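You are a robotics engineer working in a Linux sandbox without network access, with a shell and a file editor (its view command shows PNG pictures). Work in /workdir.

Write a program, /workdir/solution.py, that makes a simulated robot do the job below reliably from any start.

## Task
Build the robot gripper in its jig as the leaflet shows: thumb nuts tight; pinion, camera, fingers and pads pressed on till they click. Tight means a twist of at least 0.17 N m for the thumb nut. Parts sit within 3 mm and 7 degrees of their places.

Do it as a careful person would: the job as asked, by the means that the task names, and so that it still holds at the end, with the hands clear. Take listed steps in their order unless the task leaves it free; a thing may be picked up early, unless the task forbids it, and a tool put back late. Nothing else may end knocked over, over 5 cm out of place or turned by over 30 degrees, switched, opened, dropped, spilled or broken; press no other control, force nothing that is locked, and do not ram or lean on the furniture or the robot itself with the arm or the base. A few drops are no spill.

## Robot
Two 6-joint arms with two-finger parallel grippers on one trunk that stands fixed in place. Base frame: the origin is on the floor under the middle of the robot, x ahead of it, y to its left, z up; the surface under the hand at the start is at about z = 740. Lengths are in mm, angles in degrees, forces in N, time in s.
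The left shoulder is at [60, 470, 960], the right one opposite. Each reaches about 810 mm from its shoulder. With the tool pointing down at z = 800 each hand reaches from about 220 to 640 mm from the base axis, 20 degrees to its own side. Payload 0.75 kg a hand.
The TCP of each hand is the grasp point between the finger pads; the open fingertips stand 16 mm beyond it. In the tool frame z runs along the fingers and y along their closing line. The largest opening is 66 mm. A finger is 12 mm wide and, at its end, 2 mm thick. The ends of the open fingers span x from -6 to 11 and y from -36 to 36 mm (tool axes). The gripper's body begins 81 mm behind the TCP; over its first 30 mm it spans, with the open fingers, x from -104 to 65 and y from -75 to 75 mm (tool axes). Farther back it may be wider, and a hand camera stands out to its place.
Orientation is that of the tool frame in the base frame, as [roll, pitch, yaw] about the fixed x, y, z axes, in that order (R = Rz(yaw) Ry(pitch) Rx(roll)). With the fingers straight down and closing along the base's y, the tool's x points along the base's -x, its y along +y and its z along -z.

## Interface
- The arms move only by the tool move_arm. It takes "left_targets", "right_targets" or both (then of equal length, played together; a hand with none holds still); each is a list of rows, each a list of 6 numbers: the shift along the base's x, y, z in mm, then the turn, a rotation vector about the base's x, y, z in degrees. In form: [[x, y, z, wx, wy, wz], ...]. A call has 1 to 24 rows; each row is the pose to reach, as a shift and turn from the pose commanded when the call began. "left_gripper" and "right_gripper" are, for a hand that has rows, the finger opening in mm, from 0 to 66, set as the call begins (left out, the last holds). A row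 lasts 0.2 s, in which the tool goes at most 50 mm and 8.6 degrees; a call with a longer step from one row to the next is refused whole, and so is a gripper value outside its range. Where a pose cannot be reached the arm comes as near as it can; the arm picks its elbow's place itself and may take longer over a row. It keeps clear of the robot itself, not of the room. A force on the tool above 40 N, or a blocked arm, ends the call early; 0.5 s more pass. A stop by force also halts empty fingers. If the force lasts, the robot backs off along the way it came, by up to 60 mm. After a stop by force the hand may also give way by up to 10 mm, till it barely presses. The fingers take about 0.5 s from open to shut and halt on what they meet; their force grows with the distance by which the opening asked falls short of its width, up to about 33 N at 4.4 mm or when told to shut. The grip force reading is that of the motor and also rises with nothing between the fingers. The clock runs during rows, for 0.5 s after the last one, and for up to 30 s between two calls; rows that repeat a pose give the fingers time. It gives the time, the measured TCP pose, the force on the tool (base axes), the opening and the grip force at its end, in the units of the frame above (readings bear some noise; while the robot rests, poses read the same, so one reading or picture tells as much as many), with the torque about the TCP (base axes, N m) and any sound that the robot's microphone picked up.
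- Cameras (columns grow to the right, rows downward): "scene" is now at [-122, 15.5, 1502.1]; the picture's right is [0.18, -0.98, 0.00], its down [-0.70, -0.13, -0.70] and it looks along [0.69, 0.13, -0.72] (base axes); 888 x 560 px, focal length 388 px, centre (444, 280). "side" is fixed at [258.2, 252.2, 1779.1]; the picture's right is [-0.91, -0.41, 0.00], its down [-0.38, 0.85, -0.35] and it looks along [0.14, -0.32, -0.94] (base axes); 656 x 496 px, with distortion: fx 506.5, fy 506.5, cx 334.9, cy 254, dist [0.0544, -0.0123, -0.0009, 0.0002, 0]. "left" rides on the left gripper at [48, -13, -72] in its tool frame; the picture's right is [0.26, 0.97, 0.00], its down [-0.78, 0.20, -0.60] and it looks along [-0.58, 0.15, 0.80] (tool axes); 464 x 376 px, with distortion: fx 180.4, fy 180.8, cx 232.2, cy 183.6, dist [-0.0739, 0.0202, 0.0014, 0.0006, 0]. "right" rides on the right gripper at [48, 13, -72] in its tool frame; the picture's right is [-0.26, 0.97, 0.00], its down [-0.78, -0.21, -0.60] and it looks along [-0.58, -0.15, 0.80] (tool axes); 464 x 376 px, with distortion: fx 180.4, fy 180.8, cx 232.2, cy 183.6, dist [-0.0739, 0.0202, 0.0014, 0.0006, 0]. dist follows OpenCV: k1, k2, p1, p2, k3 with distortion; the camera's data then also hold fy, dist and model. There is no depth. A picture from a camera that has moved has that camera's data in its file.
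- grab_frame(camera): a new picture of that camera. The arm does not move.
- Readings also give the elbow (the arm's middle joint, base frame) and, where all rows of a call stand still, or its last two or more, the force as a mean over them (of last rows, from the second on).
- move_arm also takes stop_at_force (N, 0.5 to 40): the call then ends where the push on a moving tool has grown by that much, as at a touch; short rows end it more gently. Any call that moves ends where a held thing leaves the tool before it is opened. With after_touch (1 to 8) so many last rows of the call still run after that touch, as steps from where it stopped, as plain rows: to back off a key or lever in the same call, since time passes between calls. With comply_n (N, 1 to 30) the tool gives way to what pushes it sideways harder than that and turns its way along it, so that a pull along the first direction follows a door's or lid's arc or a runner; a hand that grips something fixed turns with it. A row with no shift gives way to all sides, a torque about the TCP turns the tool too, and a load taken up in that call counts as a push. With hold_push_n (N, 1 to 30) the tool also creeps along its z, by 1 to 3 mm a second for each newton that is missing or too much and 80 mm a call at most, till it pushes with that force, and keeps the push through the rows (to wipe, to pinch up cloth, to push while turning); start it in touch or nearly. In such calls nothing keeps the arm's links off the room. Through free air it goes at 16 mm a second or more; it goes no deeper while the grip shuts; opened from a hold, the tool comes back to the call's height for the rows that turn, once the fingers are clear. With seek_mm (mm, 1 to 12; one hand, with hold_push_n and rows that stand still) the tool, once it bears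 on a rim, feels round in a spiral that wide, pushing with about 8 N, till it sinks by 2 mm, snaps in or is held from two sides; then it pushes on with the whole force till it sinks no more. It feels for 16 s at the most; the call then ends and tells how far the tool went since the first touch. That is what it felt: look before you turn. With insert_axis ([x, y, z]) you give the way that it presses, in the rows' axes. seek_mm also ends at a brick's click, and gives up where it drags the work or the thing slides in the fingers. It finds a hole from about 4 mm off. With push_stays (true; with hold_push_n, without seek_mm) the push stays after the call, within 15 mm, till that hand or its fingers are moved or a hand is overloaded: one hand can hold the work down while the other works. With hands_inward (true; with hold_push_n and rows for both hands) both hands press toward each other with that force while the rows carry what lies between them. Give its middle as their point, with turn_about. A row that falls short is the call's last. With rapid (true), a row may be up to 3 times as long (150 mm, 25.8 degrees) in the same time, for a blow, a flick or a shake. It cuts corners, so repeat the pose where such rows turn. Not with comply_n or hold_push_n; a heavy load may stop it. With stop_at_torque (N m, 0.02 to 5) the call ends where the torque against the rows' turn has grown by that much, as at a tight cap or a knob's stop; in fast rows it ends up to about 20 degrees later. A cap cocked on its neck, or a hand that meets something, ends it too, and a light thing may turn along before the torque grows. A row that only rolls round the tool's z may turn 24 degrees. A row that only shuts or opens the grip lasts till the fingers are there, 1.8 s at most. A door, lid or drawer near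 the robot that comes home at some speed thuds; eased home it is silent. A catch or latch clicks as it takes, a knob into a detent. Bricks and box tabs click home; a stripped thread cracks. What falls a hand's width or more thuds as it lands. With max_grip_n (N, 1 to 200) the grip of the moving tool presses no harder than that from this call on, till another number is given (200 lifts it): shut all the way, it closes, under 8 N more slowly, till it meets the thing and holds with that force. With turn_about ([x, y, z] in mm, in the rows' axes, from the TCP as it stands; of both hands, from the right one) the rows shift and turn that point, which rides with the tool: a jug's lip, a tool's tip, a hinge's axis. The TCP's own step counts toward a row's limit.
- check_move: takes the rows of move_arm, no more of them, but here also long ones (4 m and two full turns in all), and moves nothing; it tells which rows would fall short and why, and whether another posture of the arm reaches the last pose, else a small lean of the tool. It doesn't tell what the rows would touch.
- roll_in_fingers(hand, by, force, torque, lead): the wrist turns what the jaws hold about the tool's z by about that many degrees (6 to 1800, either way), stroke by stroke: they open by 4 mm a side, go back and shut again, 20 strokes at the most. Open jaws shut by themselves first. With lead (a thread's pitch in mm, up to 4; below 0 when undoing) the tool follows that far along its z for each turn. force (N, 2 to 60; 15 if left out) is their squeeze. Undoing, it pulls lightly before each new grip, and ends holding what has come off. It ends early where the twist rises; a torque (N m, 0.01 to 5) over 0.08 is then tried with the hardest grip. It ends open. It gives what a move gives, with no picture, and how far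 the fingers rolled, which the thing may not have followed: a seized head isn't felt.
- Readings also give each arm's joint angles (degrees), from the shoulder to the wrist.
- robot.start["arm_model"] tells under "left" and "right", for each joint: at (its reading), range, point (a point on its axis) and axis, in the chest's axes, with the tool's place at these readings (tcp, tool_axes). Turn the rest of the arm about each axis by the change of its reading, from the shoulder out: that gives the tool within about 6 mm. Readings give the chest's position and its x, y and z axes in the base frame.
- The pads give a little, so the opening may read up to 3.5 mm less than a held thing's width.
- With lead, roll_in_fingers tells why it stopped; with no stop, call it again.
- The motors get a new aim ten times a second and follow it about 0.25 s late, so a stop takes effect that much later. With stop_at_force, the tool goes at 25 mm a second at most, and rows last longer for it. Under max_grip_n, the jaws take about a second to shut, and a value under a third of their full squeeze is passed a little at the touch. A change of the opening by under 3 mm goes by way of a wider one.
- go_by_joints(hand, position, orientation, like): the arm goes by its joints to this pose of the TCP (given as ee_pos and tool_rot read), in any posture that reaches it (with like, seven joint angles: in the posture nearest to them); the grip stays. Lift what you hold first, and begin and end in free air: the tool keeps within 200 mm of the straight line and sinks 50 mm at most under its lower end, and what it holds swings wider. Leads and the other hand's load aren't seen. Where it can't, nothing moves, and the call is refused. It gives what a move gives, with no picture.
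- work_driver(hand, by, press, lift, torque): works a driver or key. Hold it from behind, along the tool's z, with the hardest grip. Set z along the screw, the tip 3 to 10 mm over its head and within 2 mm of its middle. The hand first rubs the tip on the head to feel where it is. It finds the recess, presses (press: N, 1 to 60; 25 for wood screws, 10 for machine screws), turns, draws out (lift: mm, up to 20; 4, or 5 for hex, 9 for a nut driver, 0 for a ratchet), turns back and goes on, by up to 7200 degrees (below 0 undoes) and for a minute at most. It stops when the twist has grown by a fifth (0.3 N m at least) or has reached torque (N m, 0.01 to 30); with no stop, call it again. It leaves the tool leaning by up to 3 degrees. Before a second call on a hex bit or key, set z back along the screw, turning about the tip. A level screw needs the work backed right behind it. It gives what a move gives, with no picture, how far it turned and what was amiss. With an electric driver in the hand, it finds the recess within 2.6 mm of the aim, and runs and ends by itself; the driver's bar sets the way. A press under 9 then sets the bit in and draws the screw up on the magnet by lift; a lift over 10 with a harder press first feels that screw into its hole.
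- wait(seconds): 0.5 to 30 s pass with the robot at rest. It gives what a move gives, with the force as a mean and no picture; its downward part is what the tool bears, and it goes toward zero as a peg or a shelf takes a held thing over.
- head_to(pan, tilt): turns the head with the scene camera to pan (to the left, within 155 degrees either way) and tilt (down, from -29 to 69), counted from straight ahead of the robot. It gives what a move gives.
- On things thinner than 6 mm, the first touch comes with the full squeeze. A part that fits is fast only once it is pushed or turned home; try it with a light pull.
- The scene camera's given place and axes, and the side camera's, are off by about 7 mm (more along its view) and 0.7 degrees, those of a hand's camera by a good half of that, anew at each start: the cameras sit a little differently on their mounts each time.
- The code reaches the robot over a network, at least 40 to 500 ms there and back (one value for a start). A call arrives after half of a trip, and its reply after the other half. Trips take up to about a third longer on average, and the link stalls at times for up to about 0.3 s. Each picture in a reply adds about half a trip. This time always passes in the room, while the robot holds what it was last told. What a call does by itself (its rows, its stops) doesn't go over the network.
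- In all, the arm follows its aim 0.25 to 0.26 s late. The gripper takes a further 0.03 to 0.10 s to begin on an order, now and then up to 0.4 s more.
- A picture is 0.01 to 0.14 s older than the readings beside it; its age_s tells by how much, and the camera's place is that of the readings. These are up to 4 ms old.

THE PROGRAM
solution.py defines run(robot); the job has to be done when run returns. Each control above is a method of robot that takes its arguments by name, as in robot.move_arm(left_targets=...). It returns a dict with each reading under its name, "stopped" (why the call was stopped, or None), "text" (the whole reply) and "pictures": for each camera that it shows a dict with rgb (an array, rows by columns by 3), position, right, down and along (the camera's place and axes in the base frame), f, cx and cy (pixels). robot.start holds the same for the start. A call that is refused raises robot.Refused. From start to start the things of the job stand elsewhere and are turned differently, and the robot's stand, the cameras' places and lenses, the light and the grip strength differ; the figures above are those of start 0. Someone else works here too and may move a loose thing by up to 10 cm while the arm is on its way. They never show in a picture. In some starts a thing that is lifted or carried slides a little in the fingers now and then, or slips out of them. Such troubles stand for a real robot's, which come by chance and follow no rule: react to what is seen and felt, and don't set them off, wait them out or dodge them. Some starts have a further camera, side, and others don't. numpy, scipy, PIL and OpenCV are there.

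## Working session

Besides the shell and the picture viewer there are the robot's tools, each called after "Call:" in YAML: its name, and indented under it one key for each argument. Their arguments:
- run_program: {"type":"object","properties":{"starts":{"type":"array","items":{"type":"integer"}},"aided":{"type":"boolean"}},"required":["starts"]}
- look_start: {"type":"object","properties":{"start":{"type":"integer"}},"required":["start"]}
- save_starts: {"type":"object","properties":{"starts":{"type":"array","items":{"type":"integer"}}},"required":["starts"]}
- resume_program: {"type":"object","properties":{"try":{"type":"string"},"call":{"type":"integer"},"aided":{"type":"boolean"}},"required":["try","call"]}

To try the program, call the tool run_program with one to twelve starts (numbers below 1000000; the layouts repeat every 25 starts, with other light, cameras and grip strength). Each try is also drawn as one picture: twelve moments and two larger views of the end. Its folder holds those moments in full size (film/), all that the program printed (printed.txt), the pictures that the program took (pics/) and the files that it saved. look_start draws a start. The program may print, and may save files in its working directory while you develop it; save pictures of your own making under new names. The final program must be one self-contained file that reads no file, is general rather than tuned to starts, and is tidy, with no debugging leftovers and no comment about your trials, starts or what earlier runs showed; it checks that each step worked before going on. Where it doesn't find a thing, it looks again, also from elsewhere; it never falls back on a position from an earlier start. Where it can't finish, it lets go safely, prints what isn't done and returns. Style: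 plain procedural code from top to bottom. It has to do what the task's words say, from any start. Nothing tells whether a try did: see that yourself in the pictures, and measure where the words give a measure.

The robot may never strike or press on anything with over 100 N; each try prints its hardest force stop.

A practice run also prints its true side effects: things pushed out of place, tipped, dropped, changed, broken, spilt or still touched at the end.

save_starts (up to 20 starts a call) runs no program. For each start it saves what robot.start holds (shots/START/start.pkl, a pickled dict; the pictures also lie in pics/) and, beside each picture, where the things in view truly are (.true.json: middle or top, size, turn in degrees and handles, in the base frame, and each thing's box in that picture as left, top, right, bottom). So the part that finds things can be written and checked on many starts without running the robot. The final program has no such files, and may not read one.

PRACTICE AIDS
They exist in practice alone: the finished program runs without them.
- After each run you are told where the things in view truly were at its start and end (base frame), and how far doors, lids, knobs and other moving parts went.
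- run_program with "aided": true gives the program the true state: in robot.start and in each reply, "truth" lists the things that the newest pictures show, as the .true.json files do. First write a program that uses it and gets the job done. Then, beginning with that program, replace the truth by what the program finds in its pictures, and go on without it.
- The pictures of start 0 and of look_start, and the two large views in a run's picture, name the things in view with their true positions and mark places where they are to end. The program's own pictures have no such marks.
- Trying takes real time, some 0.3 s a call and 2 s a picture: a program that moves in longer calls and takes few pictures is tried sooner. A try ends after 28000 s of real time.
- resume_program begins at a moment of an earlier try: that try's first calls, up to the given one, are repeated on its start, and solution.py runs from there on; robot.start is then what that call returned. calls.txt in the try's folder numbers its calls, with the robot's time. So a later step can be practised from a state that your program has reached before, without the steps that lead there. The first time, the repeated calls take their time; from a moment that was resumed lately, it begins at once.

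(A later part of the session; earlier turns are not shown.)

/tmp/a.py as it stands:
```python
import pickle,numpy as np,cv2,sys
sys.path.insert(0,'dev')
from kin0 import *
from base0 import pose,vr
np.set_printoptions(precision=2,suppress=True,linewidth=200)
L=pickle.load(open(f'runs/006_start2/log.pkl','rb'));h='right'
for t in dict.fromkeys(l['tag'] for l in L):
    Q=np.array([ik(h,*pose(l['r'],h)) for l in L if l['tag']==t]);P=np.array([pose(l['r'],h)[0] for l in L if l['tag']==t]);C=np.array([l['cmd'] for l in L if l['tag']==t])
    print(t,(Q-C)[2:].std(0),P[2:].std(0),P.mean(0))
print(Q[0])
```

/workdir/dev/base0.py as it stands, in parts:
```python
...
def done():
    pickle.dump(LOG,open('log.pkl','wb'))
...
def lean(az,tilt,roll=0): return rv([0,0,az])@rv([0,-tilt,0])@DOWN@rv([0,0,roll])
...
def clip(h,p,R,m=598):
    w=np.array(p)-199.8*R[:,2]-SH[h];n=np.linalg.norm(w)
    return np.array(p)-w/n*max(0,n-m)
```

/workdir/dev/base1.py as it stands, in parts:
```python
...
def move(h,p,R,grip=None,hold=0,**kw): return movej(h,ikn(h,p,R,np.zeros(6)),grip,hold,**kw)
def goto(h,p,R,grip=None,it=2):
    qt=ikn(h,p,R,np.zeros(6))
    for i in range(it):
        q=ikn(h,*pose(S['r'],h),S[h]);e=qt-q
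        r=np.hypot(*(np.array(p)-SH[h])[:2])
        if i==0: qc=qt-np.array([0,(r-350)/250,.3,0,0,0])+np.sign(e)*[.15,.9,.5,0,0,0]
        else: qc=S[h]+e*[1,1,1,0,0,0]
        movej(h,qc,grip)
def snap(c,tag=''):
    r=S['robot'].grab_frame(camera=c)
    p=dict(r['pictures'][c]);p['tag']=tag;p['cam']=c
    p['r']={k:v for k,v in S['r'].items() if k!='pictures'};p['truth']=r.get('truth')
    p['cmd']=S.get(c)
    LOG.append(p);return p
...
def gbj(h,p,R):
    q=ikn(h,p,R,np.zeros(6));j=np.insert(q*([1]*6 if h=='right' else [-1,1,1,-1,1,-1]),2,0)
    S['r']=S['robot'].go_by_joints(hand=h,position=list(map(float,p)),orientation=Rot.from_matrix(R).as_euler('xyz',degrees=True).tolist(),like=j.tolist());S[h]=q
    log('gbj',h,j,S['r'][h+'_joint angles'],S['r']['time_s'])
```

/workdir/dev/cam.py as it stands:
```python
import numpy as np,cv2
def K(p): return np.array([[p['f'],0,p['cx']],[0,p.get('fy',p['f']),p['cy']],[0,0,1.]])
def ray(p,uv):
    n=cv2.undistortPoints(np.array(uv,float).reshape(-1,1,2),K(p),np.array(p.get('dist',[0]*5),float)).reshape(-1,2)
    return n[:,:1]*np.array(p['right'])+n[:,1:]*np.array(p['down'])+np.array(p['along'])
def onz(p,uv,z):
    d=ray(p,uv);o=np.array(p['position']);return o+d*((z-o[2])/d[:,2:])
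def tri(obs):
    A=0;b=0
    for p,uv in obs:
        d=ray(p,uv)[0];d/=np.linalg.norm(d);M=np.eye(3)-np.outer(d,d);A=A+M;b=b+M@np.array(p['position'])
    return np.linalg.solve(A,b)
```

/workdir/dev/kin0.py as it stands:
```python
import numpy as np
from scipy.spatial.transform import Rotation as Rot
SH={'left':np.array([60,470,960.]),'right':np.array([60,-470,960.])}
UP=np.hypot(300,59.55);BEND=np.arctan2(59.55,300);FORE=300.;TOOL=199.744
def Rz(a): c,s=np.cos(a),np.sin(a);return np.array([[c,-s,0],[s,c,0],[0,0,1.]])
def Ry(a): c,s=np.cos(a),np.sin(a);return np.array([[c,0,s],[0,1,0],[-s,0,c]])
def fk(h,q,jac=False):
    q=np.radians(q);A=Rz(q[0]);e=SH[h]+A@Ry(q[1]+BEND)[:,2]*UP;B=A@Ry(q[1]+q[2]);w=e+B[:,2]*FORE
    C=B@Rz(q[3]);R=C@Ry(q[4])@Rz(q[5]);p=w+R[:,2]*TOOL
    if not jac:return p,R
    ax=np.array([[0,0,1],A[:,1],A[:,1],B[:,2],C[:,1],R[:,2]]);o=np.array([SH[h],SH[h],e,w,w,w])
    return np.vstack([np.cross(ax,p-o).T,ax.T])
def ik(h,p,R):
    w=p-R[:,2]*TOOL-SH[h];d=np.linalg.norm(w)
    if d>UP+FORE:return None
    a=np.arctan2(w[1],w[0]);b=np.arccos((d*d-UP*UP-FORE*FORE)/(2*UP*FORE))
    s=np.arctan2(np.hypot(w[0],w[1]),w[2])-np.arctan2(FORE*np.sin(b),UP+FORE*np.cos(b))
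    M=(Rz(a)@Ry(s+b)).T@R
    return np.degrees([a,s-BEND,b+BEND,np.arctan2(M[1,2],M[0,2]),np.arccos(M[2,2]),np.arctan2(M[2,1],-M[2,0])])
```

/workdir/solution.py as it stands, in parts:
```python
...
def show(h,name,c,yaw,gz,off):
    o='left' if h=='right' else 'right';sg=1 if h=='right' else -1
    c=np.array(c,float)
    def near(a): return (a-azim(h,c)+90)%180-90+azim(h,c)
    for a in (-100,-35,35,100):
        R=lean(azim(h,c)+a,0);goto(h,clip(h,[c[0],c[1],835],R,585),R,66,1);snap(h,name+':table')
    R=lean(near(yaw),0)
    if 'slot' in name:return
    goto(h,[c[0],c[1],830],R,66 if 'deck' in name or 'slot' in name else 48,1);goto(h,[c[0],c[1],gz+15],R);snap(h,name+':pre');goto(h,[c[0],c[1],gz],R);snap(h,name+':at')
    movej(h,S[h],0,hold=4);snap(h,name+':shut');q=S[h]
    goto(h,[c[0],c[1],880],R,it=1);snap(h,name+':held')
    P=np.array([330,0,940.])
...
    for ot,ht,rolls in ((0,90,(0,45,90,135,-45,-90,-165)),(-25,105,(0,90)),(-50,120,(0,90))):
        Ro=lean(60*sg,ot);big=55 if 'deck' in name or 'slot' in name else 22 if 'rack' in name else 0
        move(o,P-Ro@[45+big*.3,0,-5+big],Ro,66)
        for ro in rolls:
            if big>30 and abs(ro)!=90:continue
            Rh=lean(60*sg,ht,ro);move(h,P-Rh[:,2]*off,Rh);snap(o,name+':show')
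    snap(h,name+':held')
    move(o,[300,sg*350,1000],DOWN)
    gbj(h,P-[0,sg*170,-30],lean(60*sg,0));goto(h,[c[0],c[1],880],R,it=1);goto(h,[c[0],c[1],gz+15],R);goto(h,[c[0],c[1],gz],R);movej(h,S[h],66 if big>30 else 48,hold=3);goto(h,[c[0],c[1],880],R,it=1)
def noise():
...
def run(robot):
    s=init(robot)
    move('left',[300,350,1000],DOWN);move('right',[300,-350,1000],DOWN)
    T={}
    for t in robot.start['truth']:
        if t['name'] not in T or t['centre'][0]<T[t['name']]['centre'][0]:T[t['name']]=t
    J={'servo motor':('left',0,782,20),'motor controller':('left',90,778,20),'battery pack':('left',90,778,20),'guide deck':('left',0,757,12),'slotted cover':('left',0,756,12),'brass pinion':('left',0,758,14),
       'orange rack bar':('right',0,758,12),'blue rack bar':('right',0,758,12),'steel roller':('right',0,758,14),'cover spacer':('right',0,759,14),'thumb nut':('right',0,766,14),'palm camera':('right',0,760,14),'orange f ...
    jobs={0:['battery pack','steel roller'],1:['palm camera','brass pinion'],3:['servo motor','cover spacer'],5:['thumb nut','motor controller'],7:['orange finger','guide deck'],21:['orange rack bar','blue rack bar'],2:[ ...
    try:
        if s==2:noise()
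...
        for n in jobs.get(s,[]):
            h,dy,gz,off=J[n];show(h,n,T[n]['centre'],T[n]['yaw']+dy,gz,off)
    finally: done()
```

Call:
run_program:
  starts: [0,2]
  aided: true

```text
start 0: the program crashed; ended at 168 s after 87 calls; force stops 0; side effects: gr battery is still touched; picture: runs/007_start0/film.png
truly, at the start (base frame, mm): servo motor middle [377.0, 68.0, 767.0], turned -83.0 degrees; motor controller middle [520.0, 135.0, 760.0], turned -89.0 degrees; battery pack middle [360.0, 146.0, 760.0], turned -128.0 degrees; guide deck middle [544.0, 254.0, 751.0], turned -102.0 degrees; slotted cover middle [648.0, 208.0, 748.0], turned -83.0 degrees; orange rack bar middle [442.0, -244.0, 757.0], turned -125.0 degrees; steel roller middle [619.0, -246.0, 745.0], turned -91.0 degrees; cover spacer middle [559.0, -368.0, 746.0], turned -110.0 degrees; blue rack bar middle [362.0, -370.0, 757.0], turned -91.0 degrees; steel roller middle [448.0, -162.0, 745.0], turned -55.0 degrees; cover spacer middle [532.0, -406.0, 746.0], turned -93.0 degrees; brass pinion middle [473.0, 346.0, 745.0], turned -97.0 degrees; thumb nut middle [687.0, -183.0, 751.0], turned -85.0 degrees; thumb nut middle [556.0, -302.0, 751.0], turned -81.0 degrees; palm camera middle [685.0, -251.0, 749.0], turned -121.0 degrees; orange finger middle [577.0, -246.0, 770.0], turned -80.0 degrees
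truly, at the end (base frame, mm): servo motor middle [377.0, 68.0, 767.0], turned -83.0 degrees; motor controller middle [520.0, 135.0, 760.0], turned -89.0 degrees; battery pack middle [335.0, 171.0, 952.0], turned -152.0 degrees; guide deck middle [544.0, 254.0, 751.0], turned -102.0 degrees; slotted cover middle [648.0, 208.0, 748.0], turned -83.0 degrees; orange rack bar middle [442.0, -244.0, 757.0], turned -125.0 degrees; steel roller middle [619.0, -246.0, 745.0], turned -91.0 degrees; cover spacer middle [559.0, -368.0, 746.0], turned -110.0 degrees; blue rack bar middle [362.0, -370.0, 757.0], turned -91.0 degrees; steel roller middle [448.0, -162.0, 745.0], turned -55.0 degrees; cover spacer middle [532.0, -406.0, 746.0], turned -93.0 degrees; brass pinion middle [473.0, 346.0, 745.0], turned -97.0 degrees; thumb nut middle [687.0, -183.0, 751.0], turned -85.0 degrees; thumb nut middle [556.0, -302.0, 751.0], turned -81.0 degrees; palm camera middle [685.0, -251.0, 749.0], turned -121.0 degrees; orange finger middle [577.0, -246.0, 770.0], turned -80.0 degrees
Traceback (most recent call last):
  File "solution.py", line 55, in run
    h,dy,gz,off=J[n];show(h,n,T[n]['centre'],T[n]['yaw']+dy,gz,off)
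                     ~~~~^^^^^^^^^^^^^^^^^^^^^^^^^^^^^^^^^^^^^^^^^^
  File "solution.py", line 16, in show
    move(h,P-[0,sg*170,-30],lean(60*sg,0));gbj(h,P-[50,sg*87,0],lean(60*sg,89))
                                           ~~~^^^^^^^^^^^^^^^^^^^^^^^^^^^^^^^^^
  File "/workdir/dev/base1.py", line 55, in gbj
    S['r']=S['robot'].go_by_joints(hand=h,position=list(map(float,p)),orientation=Rot.from_matrix(R).as_euler('xyz',degrees=True).tolist(),like=j.tolist());S[h]=q
           ~~~~~~~~~~~~~~~~~~~~~~~^^^^^^^^^^^^^^^^^^^^^^^^^^^^^^^^^^^^^^^^^^^^^^^^^^^^^^^^^^^^^^^^^^^^^^^^^^^^^^^^^^^^^^^^^^^^^^^^^^^^^^^^^^^^^^^^^^^^^^^^^
Refused: it found no way there; nothing moved

start 2: the program ran to its end; ended at 161 s after 135 calls; force stops 0; side effects: none; picture: runs/007_start2/film.png
truly, at the start (base frame, mm): servo motor middle [414.0, 158.0, 767.0], turned -106.0 degrees; motor controller middle [397.0, 218.0, 760.0], turned -85.0 degrees; battery pack middle [346.0, 275.0, 760.0], turned -74.0 degrees; guide deck middle [522.0, 162.0, 751.0], turned -87.0 degrees; slotted cover middle [660.0, 248.0, 748.0], turned -108.0 degrees; orange rack bar middle [316.0, -204.0, 757.0], turned -62.0 degrees; steel roller middle [417.0, -122.0, 745.0], turned -59.0 degrees; cover spacer middle [634.0, -319.0, 746.0], turned -77.0 degrees; blue rack bar middle [453.0, -366.0, 757.0], turned -111.0 degrees; steel roller middle [453.0, -212.0, 745.0], turned -79.0 degrees; cover spacer middle [510.0, -418.0, 746.0], turned -115.0 degrees; brass pinion middle [562.0, 316.0, 745.0], turned -110.0 degrees; thumb nut middle [667.0, -127.0, 751.0], turned -58.0 degrees; thumb nut middle [557.0, -254.0, 751.0], turned -67.0 degrees; palm camera middle [619.0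, -220.0, 749.0], turned -106.0 degrees; orange finger middle [579.0, -385.0, 770.0], turned -92.0 degrees
truly, at the end (base frame, mm): servo motor middle [414.0, 158.0, 767.0], turned -106.0 degrees; motor controller middle [397.0, 218.0, 760.0], turned -85.0 degrees; battery pack middle [346.0, 275.0, 760.0], turned -74.0 degrees; guide deck middle [522.0, 162.0, 751.0], turned -87.0 degrees; slotted cover middle [660.0, 248.0, 748.0], turned -108.0 degrees; orange rack bar middle [316.0, -204.0, 757.0], turned -62.0 degrees; steel roller middle [417.0, -122.0, 745.0], turned -59.0 degrees; cover spacer middle [634.0, -319.0, 746.0], turned -77.0 degrees; blue rack bar middle [453.0, -366.0, 757.0], turned -111.0 degrees; steel roller middle [453.0, -212.0, 745.0], turned -79.0 degrees; cover spacer middle [510.0, -418.0, 746.0], turned -115.0 degrees; brass pinion middle [562.0, 316.0, 745.0], turned -110.0 degrees; thumb nut middle [667.0, -127.0, 751.0], turned -58.0 degrees; thumb nut middle [557.0, -254.0, 751.0], turned -67.0 degrees; palm camera middle [619.0, -220.0, 749.0], turned -106.0 degrees; orange finger middle [579.0, -385.0, 770.0], turned -92.0 degrees
```

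```bash
cd /workdir; sed -i 's/006_start2/007_start2/; s/for t in dict.fromkeys(l\[.tag.\] for l in L)/for t in dict.fromkeys(l["tag"] for l in L if "wall" in l)/' /tmp/a.py; python3 /tmp/a.py; grep gbj runs/007_start0/log.txt; cat > dev/mont.py <<'E'
import numpy as np,cv2
def mont(ims,n,f='/tmp/m.png'):
    H=max(i.shape[0] for i in ims);W=max(i.shape[1] for i in ims)
    ims=[cv2.copyMakeBorder(np.clip(i,0,255).astype('u1'),0,H-i.shape[0],0,W-i.shape[1],0) for i in ims]
    ims+=[ims[0]*0]*(-len(ims)%n)
    cv2.imwrite(f,np.vstack([np.hstack(ims[i:i+n]) for i in range(0,len(ims),n)])[...,::-1])
E
cd dev; python3 -c "
from mont import *
import pickle
L=pickle.load(open('../runs/007_start0/log.pkl','rb'))
mont([L[i]['rgb'] for i in (4,5,6,8,10,15,17,24,26)],3)"
```

```text
rot0.02 [0.02 0.01 0.11 0.08 0.04 0.08] [0.43 0.49 0.68] [ 497.54 -131.19  855.  ]
rot0.1 [0.04 0.01 0.03 0.02 0.02 0.07] [0.15 0.27 0.06] [ 496.98 -132.53  854.15]
rot0.3 [0.02 0.01 0.02 0.08 0.02 0.2 ] [0.05 0.06 0.1 ] [ 497.15 -132.69  854.31]
rot1 [0.01 0.02 0.14 0.09 0.15 0.26] [0.61 0.46 0.67] [ 496.97 -133.52  853.45]
rot3 [0.03 0.03 0.06 0.15 0.07 0.33] [0.19 0.22 0.19] [ 497.18 -133.53  853.98]
sh0.1 [0.02 0.05 0.06 0.09 0.1  0.13] [0.07 0.04 0.17] [ 496.88 -133.54  853.77]
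sh0.5 [0.02 0.26 0.04 0.1  0.18 0.23] [0.48 0.37 0.31] [ 496.44 -133.37  853.46]
shhold [0.01 0.25 0.12 0.1  0.09 0.06] [0.45 0.41 0.68] [ 496.91 -133.03  854.04]
shrows [0.02 0.25 0.07 0.23 0.18 0.2 ] [0.42 0.41 0.3 ] [ 496.62 -133.31  852.93]
big0 [0.02 0.1  0.17 0.17 0.05 0.22] [0.46 0.57 0.08] [ 497.8  -131.98  860.52]
big1 [0.02 0.07 0.24 0.1  0.19 0.22] [0.51 0.35 0.95] [ 494.88 -134.07  881.38]
[ 40.64  29.91  84.64 -11.8   44.28  27.25]
gbj right [ 60.23  17.54   0.   144.04   0.24 -70.58  -0.08] [60.2, 17.7, 0.0, 144.0, 0.3, -70.0, -0.2] 54.7
gbj right [ 48.01  10.45   0.    93.92   0.    75.63 -11.99] [48.2, 12.1, 0.0, 94.6, -0.1, 75.6, -11.8] 119.8
```

View /tmp/m.png

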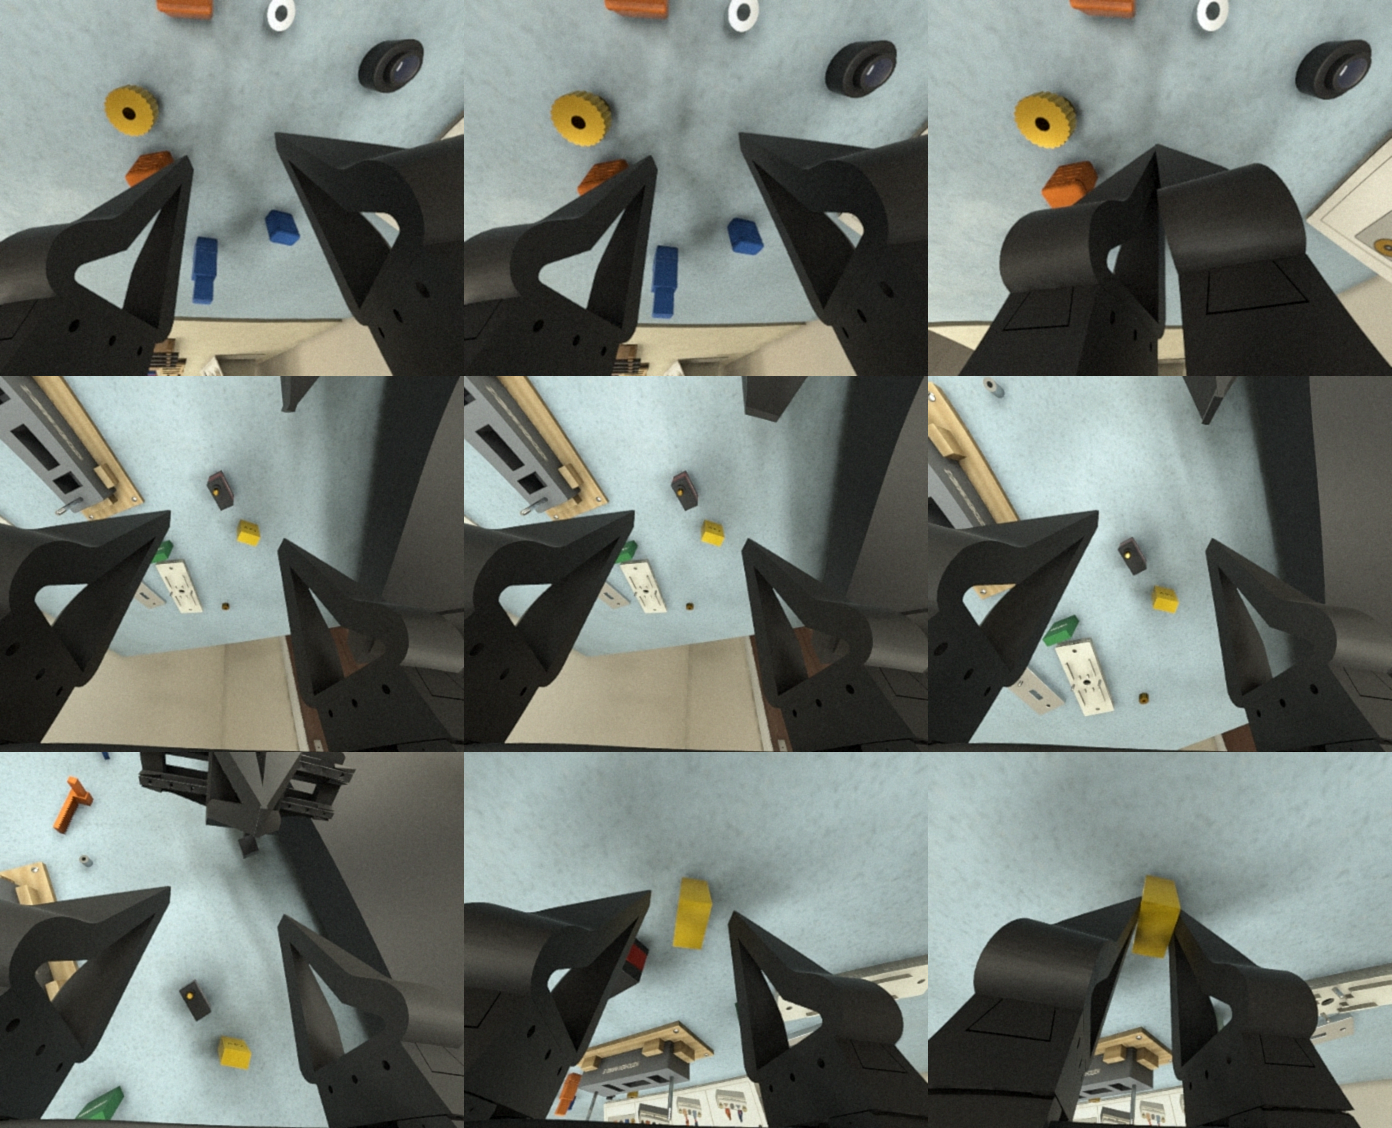

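```bash
cd /workdir; python3 - <<'E'
s=open('solution.py').read()
s=s.replace("move(h,P-[0,sg*170,-30],lean(60*sg,0));gbj(h,P-[50,sg*87,0],lean(60*sg,89))","move(h,P-[50,sg*86.6,0],lean(60*sg,0));move(h,P-[50,sg*86.6,0],lean(60*sg,89))")
s=s.replace("gbj(h,P-[0,sg*170,-30],lean(60*sg,0))","move(h,P-[50,sg*86.6,0],lean(60*sg,0))")
s=s.replace("P=np.array([330,0,940.])","P=np.array([331.35,0,940.])").replace("[45+big*.3,0,-5+big]","[32+big*.3,0,4+big]")
s=s.replace("for a in (-100,-35,35,100)","for a in (-110,0,110)").replace("(0,45,90,135,-45,-90,-165)","(90,45,0,-45,-90,-160)").replace("(-25,105,(0,90)),(-50,120,(0,90))","(-25,105,(-90,0)),(-50,120,(0,-90))")
s=s.replace("goto(h,[c[0],c[1],880],R,it=1)\ndef","goto(h,[c[0],c[1],880],R,it=1);move(h,[300,-sg*350,1000],DOWN)\ndef")
s=s.replace("        if s==0:show('right','orange pad',[611,-313,750],-60,772,18)\n","        if s==1:show('right','orange pad',[PX,PY,750],-90,770,18)\n")
s=s.replace("1:['palm camera','brass pinion']","1:['brass pinion','palm camera']")
import sys;sys.path.insert(0,'dev')
from cam import *
from mont import *
import pickle
p=pickle.load(open('shots/1/start.pkl','rb'))['pictures']['scene']
a=onz(p,[(496,179.5)],754)[0]-onz(p,[(482.3,184.3)],749)[0]+[557,-267,0];print(a)
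s=s.replace('PX','%.1f'%a[0]).replace('PY','%.1f'%a[1])
open('solution.py','w').write(s)
import glob
mont([cv2.resize(cv2.imread(f)[170:260,390:500,::-1],None,fx=3,fy=3,interpolation=cv2.INTER_CUBIC) for f in sorted(glob.glob('runs/007_start0/film/*'))[0:8:3]]+[cv2.resize(p['rgb'][150:195,465:520],None,fx=6,fy=6,interpolation=0)],4)
E
```

```text
[ 563.28072188 -309.86938028    5.        ]
```

View /tmp/m.png

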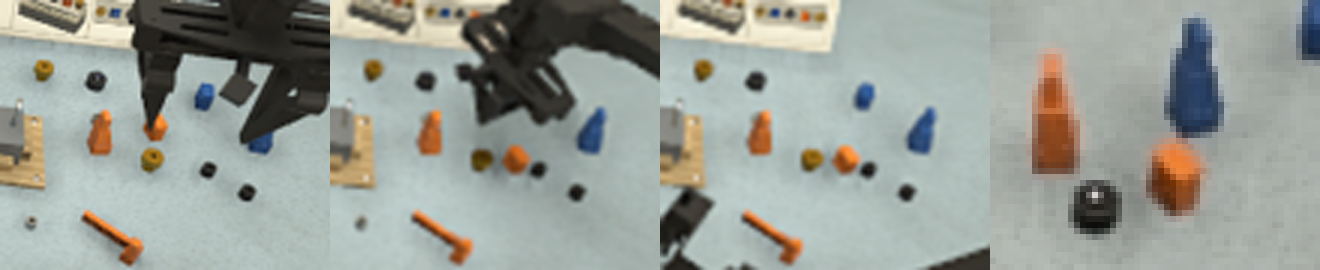

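Call:
run_program:
  starts: [0,1,3,5,7,21]
  aided: true

```text
start 0: the program crashed; ended at 47 s after 24 calls; force stops 0; side effects: gr battery is still touched; picture: runs/008_start0/film.png
truly, at the start (base frame, mm): servo motor middle [377.0, 68.0, 767.0], turned -83.0 degrees; motor controller middle [520.0, 135.0, 760.0], turned -89.0 degrees; battery pack middle [360.0, 146.0, 760.0], turned -128.0 degrees; guide deck middle [544.0, 254.0, 751.0], turned -102.0 degrees; slotted cover middle [648.0, 208.0, 748.0], turned -83.0 degrees; orange rack bar middle [442.0, -244.0, 757.0], turned -125.0 degrees; steel roller middle [619.0, -246.0, 745.0], turned -91.0 degrees; cover spacer middle [559.0, -368.0, 746.0], turned -110.0 degrees; blue rack bar middle [362.0, -370.0, 757.0], turned -91.0 degrees; steel roller middle [448.0, -162.0, 745.0], turned -55.0 degrees; cover spacer middle [532.0, -406.0, 746.0], turned -93.0 degrees; brass pinion middle [473.0, 346.0, 745.0], turned -97.0 degrees; thumb nut middle [687.0, -183.0, 751.0], turned -85.0 degrees; thumb nut middle [556.0, -302.0, 751.0], turned -81.0 degrees; palm camera middle [685.0, -251.0, 749.0], turned -121.0 degrees; orange finger middle [577.0, -246.0, 770.0], turned -80.0 degrees
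truly, at the end (base frame, mm): servo motor middle [377.0, 68.0, 767.0], turned -83.0 degrees; motor controller middle [520.0, 135.0, 760.0], turned -89.0 degrees; battery pack middle [313.0, 15.0, 855.0], turned -156.0 degrees; guide deck middle [544.0, 254.0, 751.0], turned -102.0 degrees; slotted cover middle [648.0, 208.0, 748.0], turned -83.0 degrees; orange rack bar middle [442.0, -244.0, 757.0], turned -125.0 degrees; steel roller middle [619.0, -246.0, 745.0], turned -91.0 degrees; cover spacer middle [559.0, -368.0, 746.0], turned -110.0 degrees; blue rack bar middle [362.0, -370.0, 757.0], turned -91.0 degrees; steel roller middle [448.0, -162.0, 745.0], turned -55.0 degrees; cover spacer middle [532.0, -406.0, 746.0], turned -93.0 degrees; brass pinion middle [473.0, 346.0, 745.0], turned -97.0 degrees; thumb nut middle [687.0, -183.0, 751.0], turned -85.0 degrees; thumb nut middle [556.0, -302.0, 751.0], turned -81.0 degrees; palm camera middle [685.0, -251.0, 749.0], turned -121.0 degrees; orange finger middle [577.0, -246.0, 770.0], turned -80.0 degrees
Traceback (most recent call last):
  File "solution.py", line 55, in run
    h,dy,gz,off=J[n];show(h,n,T[n]['centre'],T[n]['yaw']+dy,gz,off)
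                     ~~~~^^^^^^^^^^^^^^^^^^^^^^^^^^^^^^^^^^^^^^^^^^
  File "solution.py", line 16, in show
    move(h,P-[50,sg*86.6,0],lean(60*sg,0));move(h,P-[50,sg*86.6,0],lean(60*sg,89))
                                           ~~~~^^^^^^^^^^^^^^^^^^^^^^^^^^^^^^^^^^^
  File "/workdir/dev/base1.py", line 33, in move
    def move(h,p,R,grip=None,hold=0,**kw): return movej(h,ikn(h,p,R,np.zeros(6)),grip,hold,**kw)
                                                  ~~~~~^^^^^^^^^^^^^^^^^^^^^^^^^^^^^^^^^^^^^^^^^
  File "/workdir/dev/base1.py", line 22, in movej
    movej(h,(q0+q)/2,grip);return movej(h,q,grip,hold,**kw)
                                  ~~~~~^^^^^^^^^^^^^^^^^^^^
  File "/workdir/dev/base1.py", line 31, in movej
    assert 'reach' not in r['text'] and not r['stopped'],r['stopped']
           ^^^^^^^^^^^^^^^^^^^^^^^^^^^^^^^^^^^^^^^^^^^^^
AssertionError: None

start 1: the program crashed; ended at 105 s after 54 calls; force stops 0; side effects: gr tip0 is still touched; picture: runs/008_start1/film.png
truly, at the start (base frame, mm): servo motor middle [459.0, 154.0, 767.0], turned -80.0 degrees; motor controller middle [384.0, 152.0, 760.0], turned -71.0 degrees; battery pack middle [309.0, 188.0, 760.0], turned -101.0 degrees; guide deck middle [527.0, 198.0, 751.0], turned -93.0 degrees; slotted cover middle [653.0, 160.0, 748.0], turned -69.0 degrees; orange rack bar middle [316.0, -152.0, 757.0], turned -106.0 degrees; steel roller middle [404.0, -128.0, 745.0], turned -89.0 degrees; cover spacer middle [477.0, -328.0, 746.0], turned -84.0 degrees; blue rack bar middle [324.0, -309.0, 757.0], turned -101.0 degrees; steel roller middle [422.0, -299.0, 745.0], turned -93.0 degrees; cover spacer middle [498.0, -275.0, 746.0], turned -98.0 degrees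; brass pinion middle [563.0, 360.0, 745.0], turned -77.0 degrees; thumb nut middle [683.0, -184.0, 751.0], turned -116.0 degrees; thumb nut middle [712.0, -237.0, 751.0], turned -86.0 degrees; palm camera middle [557.0, -267.0, 749.0], turned -96.0 degrees; orange finger middle [600.0, -257.0, 770.0], turned -102.0 degrees
truly, at the end (base frame, mm): servo motor middle [459.0, 154.0, 767.0], turned -80.0 degrees; motor controller middle [384.0, 152.0, 760.0], turned -71.0 degrees; battery pack middle [309.0, 188.0, 760.0], turned -101.0 degrees; guide deck middle [527.0, 198.0, 751.0], turned -93.0 degrees; slotted cover middle [653.0, 160.0, 748.0], turned -69.0 degrees; orange rack bar middle [316.0, -152.0, 757.0], turned -106.0 degrees; steel roller middle [404.0, -128.0, 745.0], turned -89.0 degrees; cover spacer middle [477.0, -328.0, 746.0], turned -84.0 degrees; blue rack bar middle [324.0, -309.0, 757.0], turned -101.0 degrees; steel roller middle [422.0, -299.0, 745.0], turned -93.0 degrees; cover spacer middle [498.0, -275.0, 746.0], turned -98.0 degrees; brass pinion middle [563.0, 360.0, 745.0], turned -77.0 degrees; thumb nut middle [683.0, -184.0, 751.0], turned -116.0 degrees; thumb nut middle [712.0, -237.0, 751.0], turned -86.0 degrees; palm camera middle [557.0, -267.0, 749.0], turned -96.0 degrees; orange finger middle [600.0, -257.0, 770.0], turned -102.0 degrees
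Traceback (most recent call last):
  File "solution.py", line 53, in run
    if s==1:show('right','orange pad',[563.3,-309.9,750],-90,770,18)
            ~~~~^^^^^^^^^^^^^^^^^^^^^^^^^^^^^^^^^^^^^^^^^^^^^^^^^^^^
  File "solution.py", line 25, in show
    move(h,P-[50,sg*86.6,0],lean(60*sg,0));goto(h,[c[0],c[1],880],R,it=1);goto(h,[c[0],c[1],gz+15],R);goto(h,[c[0],c[1],gz],R);movej(h,S[h],66 if big>30 else 48,hold=3);goto(h,[c[0],c[1],880],R,it=1);move(h,[300,-sg*350,1000],DOWN)
    ~~~~^^^^^^^^^^^^^^^^^^^^^^^^^^^^^^^^^^
  File "/workdir/dev/base1.py", line 33, in move
    def move(h,p,R,grip=None,hold=0,**kw): return movej(h,ikn(h,p,R,np.zeros(6)),grip,hold,**kw)
                                                  ~~~~~^^^^^^^^^^^^^^^^^^^^^^^^^^^^^^^^^^^^^^^^^
  File "/workdir/dev/base1.py", line 22, in movej
    movej(h,(q0+q)/2,grip);return movej(h,q,grip,hold,**kw)
                                  ~~~~~^^^^^^^^^^^^^^^^^^^^
  File "/workdir/dev/base1.py", line 31, in movej
    assert 'reach' not in r['text'] and not r['stopped'],r['stopped']
           ^^^^^^^^^^^^^^^^^^^^^^^^^^^^^^^^^^^^^^^^^^^^^
AssertionError: None

start 3: the program crashed; ended at 55 s after 24 calls; force stops 0; side effects: gr motor is still touched; picture: runs/008_start3/film.png
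truly, at the start (base frame, mm): servo motor middle [456.0, 165.0, 767.0], turned -108.0 degrees; motor controller middle [414.0, 297.0, 760.0], turned -72.0 degrees; battery pack middle [364.0, 380.0, 760.0], turned -89.0 degrees; guide deck middle [529.0, 329.0, 751.0], turned -79.0 degrees; slotted cover middle [637.0, 340.0, 748.0], turned -101.0 degrees; orange rack bar middle [393.0, -81.0, 757.0], turned -79.0 degrees; steel roller middle [466.0, -57.0, 745.0], turned -83.0 degrees; cover spacer middle [403.0, -252.0, 746.0], turned -50.0 degrees; blue rack bar middle [464.0, -223.0, 757.0], turned -86.0 degrees; steel roller middle [504.0, -155.0, 745.0], turned -77.0 degrees; cover spacer middle [516.0, -344.0, 746.0], turned -58.0 degrees; brass pinion middle [541.0, 471.0, 745.0], turned -97.0 degrees; thumb nut middle [604.0, -151.0, 751.0], turned -69.0 degrees; thumb nut middle [556.0, -211.0, 751.0], turned -91.0 degrees; palm camera middle [668.0, -85.0, 749.0], turned -94.0 degrees; orange finger middle [608.0, -279.0, 770.0], turned -87.0 degrees
truly, at the end (base frame, mm): servo motor middle [317.0, 23.0, 859.0], turned -61.0 degrees; motor controller middle [414.0, 297.0, 760.0], turned -72.0 degrees; battery pack middle [364.0, 380.0, 760.0], turned -89.0 degrees; guide deck middle [529.0, 329.0, 751.0], turned -79.0 degrees; slotted cover middle [637.0, 340.0, 748.0], turned -101.0 degrees; orange rack bar middle [393.0, -81.0, 757.0], turned -79.0 degrees; steel roller middle [466.0, -57.0, 745.0], turned -83.0 degrees; cover spacer middle [403.0, -252.0, 746.0], turned -50.0 degrees; blue rack bar middle [464.0, -223.0, 757.0], turned -86.0 degrees; steel roller middle [504.0, -155.0, 745.0], turned -77.0 degrees; cover spacer middle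 [516.0, -344.0, 746.0], turned -58.0 degrees; brass pinion middle [541.0, 471.0, 745.0], turned -97.0 degrees; thumb nut middle [604.0, -151.0, 751.0], turned -69.0 degrees; thumb nut middle [556.0, -211.0, 751.0], turned -91.0 degrees; palm camera middle [668.0, -85.0, 749.0], turned -94.0 degrees; orange finger middle [608.0, -279.0, 770.0], turned -87.0 degrees
Traceback (most recent call last):
  File "solution.py", line 55, in run
    h,dy,gz,off=J[n];show(h,n,T[n]['centre'],T[n]['yaw']+dy,gz,off)
                     ~~~~^^^^^^^^^^^^^^^^^^^^^^^^^^^^^^^^^^^^^^^^^^
  File "solution.py", line 16, in show
    move(h,P-[50,sg*86.6,0],lean(60*sg,0));move(h,P-[50,sg*86.6,0],lean(60*sg,89))
                                           ~~~~^^^^^^^^^^^^^^^^^^^^^^^^^^^^^^^^^^^
  File "/workdir/dev/base1.py", line 33, in move
    def move(h,p,R,grip=None,hold=0,**kw): return movej(h,ikn(h,p,R,np.zeros(6)),grip,hold,**kw)
                                                  ~~~~~^^^^^^^^^^^^^^^^^^^^^^^^^^^^^^^^^^^^^^^^^
  File "/workdir/dev/base1.py", line 22, in movej
    movej(h,(q0+q)/2,grip);return movej(h,q,grip,hold,**kw)
                                  ~~~~~^^^^^^^^^^^^^^^^^^^^
  File "/workdir/dev/base1.py", line 31, in movej
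    assert 'reach' not in r['text'] and not r['stopped'],r['stopped']
           ^^^^^^^^^^^^^^^^^^^^^^^^^^^^^^^^^^^^^^^^^^^^^
AssertionError: None

start 5: the program crashed; ended at 55 s after 25 calls; force stops 0; side effects: gr nut0 is still touched; picture: runs/008_start5/film.png
truly, at the start (base frame, mm): servo motor middle [403.0, 216.0, 767.0], turned -92.0 degrees; motor controller middle [346.0, 225.0, 760.0], turned -86.0 degrees; battery pack middle [357.0, 379.0, 760.0], turned -54.0 degrees; guide deck middle [532.0, 265.0, 751.0], turned -79.0 degrees; slotted cover middle [658.0, 312.0, 748.0], turned -92.0 degrees; orange rack bar middle [399.0, -111.0, 757.0], turned -91.0 degrees; steel roller middle [480.0, -156.0, 745.0], turned -87.0 degrees; cover spacer middle [470.0, -187.0, 746.0], turned -103.0 degrees; blue rack bar middle [335.0, -148.0, 757.0], turned -100.0 degrees; steel roller middle [528.0, -157.0, 745.0], turned -98.0 degrees; cover spacer middle [544.0, -311.0, 746.0], turned -95.0 degrees; brass pinion middle [563.0, 426.0, 745.0], turned -59.0 degrees; thumb nut middle [467.0, -62.0, 751.0], turned -93.0 degrees; thumb nut middle [609.0, -121.0, 751.0], turned -93.0 degrees; palm camera middle [658.0, -142.0, 749.0], turned -113.0 degrees; orange finger middle [571.0, -200.0, 770.0], turned -95.0 degrees
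truly, at the end (base frame, mm): servo motor middle [403.0, 216.0, 767.0], turned -92.0 degrees; motor controller middle [346.0, 225.0, 760.0], turned -86.0 degrees; battery pack middle [357.0, 379.0, 760.0], turned -54.0 degrees; guide deck middle [532.0, 265.0, 751.0], turned -79.0 degrees; slotted cover middle [658.0, 312.0, 748.0], turned -92.0 degrees; orange rack bar middle [399.0, -111.0, 757.0], turned -91.0 degrees; steel roller middle [480.0, -156.0, 745.0], turned -87.0 degrees; cover spacer middle [470.0, -187.0, 746.0], turned -103.0 degrees; blue rack bar middle [335.0, -148.0, 757.0], turned -100.0 degrees; steel roller middle [528.0, -157.0, 745.0], turned -98.0 degrees; cover spacer middle [544.0, -311.0, 746.0], turned -95.0 degrees; brass pinion middle [563.0, 426.0, 745.0], turned -59.0 degrees; thumb nut middle [319.0, -29.0, 862.0], turned -123.0 degrees; thumb nut middle [609.0, -121.0, 751.0], turned -93.0 degrees; palm camera middle [658.0, -142.0, 749.0], turned -113.0 degrees; orange finger middle [571.0, -200.0, 770.0], turned -95.0 degrees
Traceback (most recent call last):
  File "solution.py", line 55, in run
    h,dy,gz,off=J[n];show(h,n,T[n]['centre'],T[n]['yaw']+dy,gz,off)
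                     ~~~~^^^^^^^^^^^^^^^^^^^^^^^^^^^^^^^^^^^^^^^^^^
  File "solution.py", line 16, in show
    move(h,P-[50,sg*86.6,0],lean(60*sg,0));move(h,P-[50,sg*86.6,0],lean(60*sg,89))
                                           ~~~~^^^^^^^^^^^^^^^^^^^^^^^^^^^^^^^^^^^
  File "/workdir/dev/base1.py", line 33, in move
    def move(h,p,R,grip=None,hold=0,**kw): return movej(h,ikn(h,p,R,np.zeros(6)),grip,hold,**kw)
                                                  ~~~~~^^^^^^^^^^^^^^^^^^^^^^^^^^^^^^^^^^^^^^^^^
  File "/workdir/dev/base1.py", line 22, in movej
    movej(h,(q0+q)/2,grip);return movej(h,q,grip,hold,**kw)
                                  ~~~~~^^^^^^^^^^^^^^^^^^^^
  File "/workdir/dev/base1.py", line 31, in movej
    assert 'reach' not in r['text'] and not r['stopped'],r['stopped']
           ^^^^^^^^^^^^^^^^^^^^^^^^^^^^^^^^^^^^^^^^^^^^^
AssertionError: None

start 7: the program crashed; ended at 49 s after 24 calls; force stops 0; side effects: gr finger0 is still touched; picture: runs/008_start7/film.png
truly, at the start (base frame, mm): servo motor middle [398.0, 206.0, 767.0], turned -92.0 degrees; motor controller middle [449.0, 206.0, 760.0], turned -81.0 degrees; battery pack middle [328.0, 325.0, 760.0], turned -103.0 degrees; guide deck middle [521.0, 271.0, 751.0], turned -86.0 degrees; slotted cover middle [633.0, 348.0, 748.0], turned -87.0 degrees; orange rack bar middle [385.0, -180.0, 757.0], turned -67.0 degrees; steel roller middle [405.0, -20.0, 745.0], turned -58.0 degrees; cover spacer middle [383.0, -261.0, 746.0], turned -50.0 degrees; blue rack bar middle [435.0, -323.0, 757.0], turned -95.0 degrees; steel roller middle [431.0, -129.0, 745.0], turned -83.0 degrees; cover spacer middle [605.0, -357.0, 746.0], turned -67.0 degrees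; brass pinion middle [388.0, 379.0, 745.0], turned -94.0 degrees; thumb nut middle [611.0, -107.0, 751.0], turned -73.0 degrees; thumb nut middle [559.0, -194.0, 751.0], turned -86.0 degrees; palm camera middle [622.0, -154.0, 749.0], turned -99.0 degrees; orange finger middle [480.0, -209.0, 770.0], turned -82.0 degrees
truly, at the end (base frame, mm): servo motor middle [398.0, 206.0, 767.0], turned -92.0 degrees; motor controller middle [449.0, 206.0, 760.0], turned -81.0 degrees; battery pack middle [328.0, 325.0, 760.0], turned -103.0 degrees; guide deck middle [521.0, 271.0, 751.0], turned -86.0 degrees; slotted cover middle [633.0, 348.0, 748.0], turned -87.0 degrees; orange rack bar middle [385.0, -180.0, 757.0], turned -67.0 degrees; steel roller middle [405.0, -20.0, 745.0], turned -58.0 degrees; cover spacer middle [383.0, -261.0, 746.0], turned -50.0 degrees; blue rack bar middle [435.0, -323.0, 757.0], turned -95.0 degrees; steel roller middle [431.0, -129.0, 745.0], turned -83.0 degrees; cover spacer middle [605.0, -357.0, 746.0], turned -67.0 degrees; brass pinion middle [388.0, 379.0, 745.0], turned -94.0 degrees; thumb nut middle [611.0, -107.0, 751.0], turned -73.0 degrees; thumb nut middle [559.0, -194.0, 751.0], turned -86.0 degrees; palm camera middle [622.0, -154.0, 749.0], turned -99.0 degrees; orange finger middle [313.0, -25.0, 857.0], turned -117.0 degrees
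Traceback (most recent call last):
  File "solution.py", line 55, in run
    h,dy,gz,off=J[n];show(h,n,T[n]['centre'],T[n]['yaw']+dy,gz,off)
                     ~~~~^^^^^^^^^^^^^^^^^^^^^^^^^^^^^^^^^^^^^^^^^^
  File "solution.py", line 16, in show
    move(h,P-[50,sg*86.6,0],lean(60*sg,0));move(h,P-[50,sg*86.6,0],lean(60*sg,89))
                                           ~~~~^^^^^^^^^^^^^^^^^^^^^^^^^^^^^^^^^^^
  File "/workdir/dev/base1.py", line 33, in move
    def move(h,p,R,grip=None,hold=0,**kw): return movej(h,ikn(h,p,R,np.zeros(6)),grip,hold,**kw)
                                                  ~~~~~^^^^^^^^^^^^^^^^^^^^^^^^^^^^^^^^^^^^^^^^^
  File "/workdir/dev/base1.py", line 22, in movej
    movej(h,(q0+q)/2,grip);return movej(h,q,grip,hold,**kw)
                                  ~~~~~^^^^^^^^^^^^^^^^^^^^
  File "/workdir/dev/base1.py", line 31, in movej
    assert 'reach' not in r['text'] and not r['stopped'],r['stopped']
           ^^^^^^^^^^^^^^^^^^^^^^^^^^^^^^^^^^^^^^^^^^^^^
AssertionError: None

start 21: the program crashed; ended at 53 s after 25 calls; force stops 0; side effects: gr rack0 is still touched; picture: runs/008_start21/film.png
truly, at the start (base frame, mm): servo motor middle [459.0, 253.0, 767.0], turned -104.0 degrees; motor controller middle [343.0, 303.0, 760.0], turned -117.0 degrees; battery pack middle [402.0, 399.0, 760.0], turned -77.0 degrees; guide deck middle [538.0, 306.0, 751.0], turned -95.0 degrees; slotted cover middle [647.0, 322.0, 748.0], turned -108.0 degrees; orange rack bar middle [355.0, -108.0, 757.0], turned -83.0 degrees; steel roller middle [635.0, -170.0, 745.0], turned -66.0 degrees; cover spacer middle [475.0, -221.0, 746.0], turned -85.0 degrees; blue rack bar middle [352.0, -273.0, 757.0], turned -63.0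 degrees; steel roller middle [527.0, -159.0, 745.0], turned -64.0 degrees; cover spacer middle [468.0, -183.0, 746.0], turned -58.0 degrees; brass pinion middle [505.0, 494.0, 745.0], turned -60.0 degrees; thumb nut middle [582.0, -142.0, 751.0], turned -58.0 degrees; thumb nut middle [573.0, -208.0, 751.0], turned -111.0 degrees; palm camera middle [650.0, -67.0, 749.0], turned -102.0 degrees; orange finger middle [565.0, -267.0, 770.0], turned -97.0 degrees
truly, at the end (base frame, mm): servo motor middle [459.0, 253.0, 767.0], turned -104.0 degrees; motor controller middle [343.0, 303.0, 760.0], turned -117.0 degrees; battery pack middle [402.0, 399.0, 760.0], turned -77.0 degrees; guide deck middle [538.0, 306.0, 751.0], turned -95.0 degrees; slotted cover middle [647.0, 322.0, 748.0], turned -108.0 degrees; orange rack bar middle [304.0, -29.0, 867.0], turned -122.0 degrees; steel roller middle [635.0, -170.0, 745.0], turned -66.0 degrees; cover spacer middle [475.0, -221.0, 746.0], turned -85.0 degrees; blue rack bar middle [352.0, -273.0, 757.0], turned -63.0 degrees; steel roller middle [527.0, -159.0, 745.0], turned -64.0 degrees; cover spacer middle [468.0, -183.0, 746.0], turned -58.0 degrees; brass pinion middle [505.0, 494.0, 745.0], turned -60.0 degrees; thumb nut middle [582.0, -142.0, 751.0], turned -58.0 degrees; thumb nut middle [573.0, -208.0, 751.0], turned -111.0 degrees; palm camera middle [650.0, -67.0, 749.0], turned -102.0 degrees; orange finger middle [565.0, -267.0, 770.0], turned -97.0 degrees
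Traceback (most recent call last):
  File "solution.py", line 55, in run
    h,dy,gz,off=J[n];show(h,n,T[n]['centre'],T[n]['yaw']+dy,gz,off)
                     ~~~~^^^^^^^^^^^^^^^^^^^^^^^^^^^^^^^^^^^^^^^^^^
  File "solution.py", line 16, in show
    move(h,P-[50,sg*86.6,0],lean(60*sg,0));move(h,P-[50,sg*86.6,0],lean(60*sg,89))
                                           ~~~~^^^^^^^^^^^^^^^^^^^^^^^^^^^^^^^^^^^
  File "/workdir/dev/base1.py", line 33, in move
    def move(h,p,R,grip=None,hold=0,**kw): return movej(h,ikn(h,p,R,np.zeros(6)),grip,hold,**kw)
                                                  ~~~~~^^^^^^^^^^^^^^^^^^^^^^^^^^^^^^^^^^^^^^^^^
  File "/workdir/dev/base1.py", line 22, in movej
    movej(h,(q0+q)/2,grip);return movej(h,q,grip,hold,**kw)
                                  ~~~~~^^^^^^^^^^^^^^^^^^^^
  File "/workdir/dev/base1.py", line 31, in movej
    assert 'reach' not in r['text'] and not r['stopped'],r['stopped']
           ^^^^^^^^^^^^^^^^^^^^^^^^^^^^^^^^^^^^^^^^^^^^^
AssertionError: None
```

```bash
cd /workdir
python3 - <<'E'
s=open('solution.py').read()
s=s.replace("move(h,P-[50,sg*86.6,0],lean(60*sg,0));move(h,P-[50,sg*86.6,0],lean(60*sg,89))","move(h,P-[0,sg*150,0],lean(0,0));move(h,P-[0,sg*200,0],lean(0,89))")
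s=s.replace("move(h,P-[50,sg*86.6,0],lean(60*sg,0))","move(h,P-[0,sg*150,0],lean(0,0))")
s=s.replace("P=np.array([331.35,0,940.])","P=np.array([255,95*sg,1040.])").replace("lean(60*sg,","lean(0,").replace("(90,45,0,-45,-90,-160)","(-40,0,-45,-90,-135,-180)[::-1][:-1]+(45,)").replace("(-25,105,(-90,0)),(-50,120,(0,-90))","(-25,105,(0,-90)),(-45,120,(-90,0))").replace("ht,ro)","ht,ro*sg)")
s=s.replace("    finally: done()","    except Exception as e: print(repr(e))\n    finally: done()")
s=s.replace("        if s==1:show","        if s==99:show")
open('solution.py','w').write(s)
import sys;sys.path.insert(0,'dev')
from kin0 import *
from base0 import lean
P=np.array([255,95,1040.])
print(ik('right',P-[0,150,0],lean(0,0)).round(),ik('right',P-[0,200,0],lean(0,89)).round())
for ot,ht,rolls in ((0,90,(-180,-90,0,45)),(-25,105,(0,-90)),(-45,120,(0,-90))):
    Ro=lean(0,ot);print('obs',ik('left',P-Ro@[32,0,4],Ro),ik('left',P-Ro@[32+16,0,59],Ro),ik('left',P-Ro@[32+7,0,26],Ro))
    for r in rolls:
        Rh=lean(0,ht,r);print(ik('right',P-Rh[:,2]*15,Rh).round())
E
```

```text
[65. 20. 66.  0. 94. 65.] [ 91.  15. 115. -89.  90. 130.]
obs [-58.81208272  15.71047365  72.17367452   0.          92.11585184
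 -58.81208272] [-57.05676253  19.58118373  55.73380938   0.         104.68500689
 -57.05676253] [-58.03583677  16.8998898   66.20589859   0.          96.89421162
 -58.03583677]
[ 92.  51.  50. -90.  92. -78.]
[ 92.  51.  50. -90.  92.  12.]
[ 92.  51.  50. -90.  92. 102.]
[ 92.  51.  50. -90.  92. 147.]
obs [-50.41081382  26.40347099  61.89520573 -19.93633201 107.22437969
 -53.75165157] [-47.15077604  35.88866907  37.43734495 -21.52093637 122.3689207
 -56.2554476 ] [-49.02028218  29.3286562   53.83063993 -20.20671749 112.52747103
 -54.24149169]
[  91.   56.   53. -104.   96.  108.]
[  91.   56.   53. -104.   96.   18.]
obs [-46.03457823  35.08538542  56.7901308  -35.15081881 117.87118898
 -54.46592038] [-42.31515037  50.25429421  23.68603716 -41.66910029 134.27312908
 -64.62411565] [-44.45503641  39.25819723  47.40883964 -36.20275824 123.02393374
 -56.49987369]
[  89.   61.   53. -118.  101.  111.]
[  89.   61.   53. -118.  101.   21.]
```

```bash
cd /workdir; sed -i 's/        move(o,P-Ro@/        if big>30 and ot<-30:break\n        move(o,P-Ro@/' solution.py
```

```text
(no output)
```

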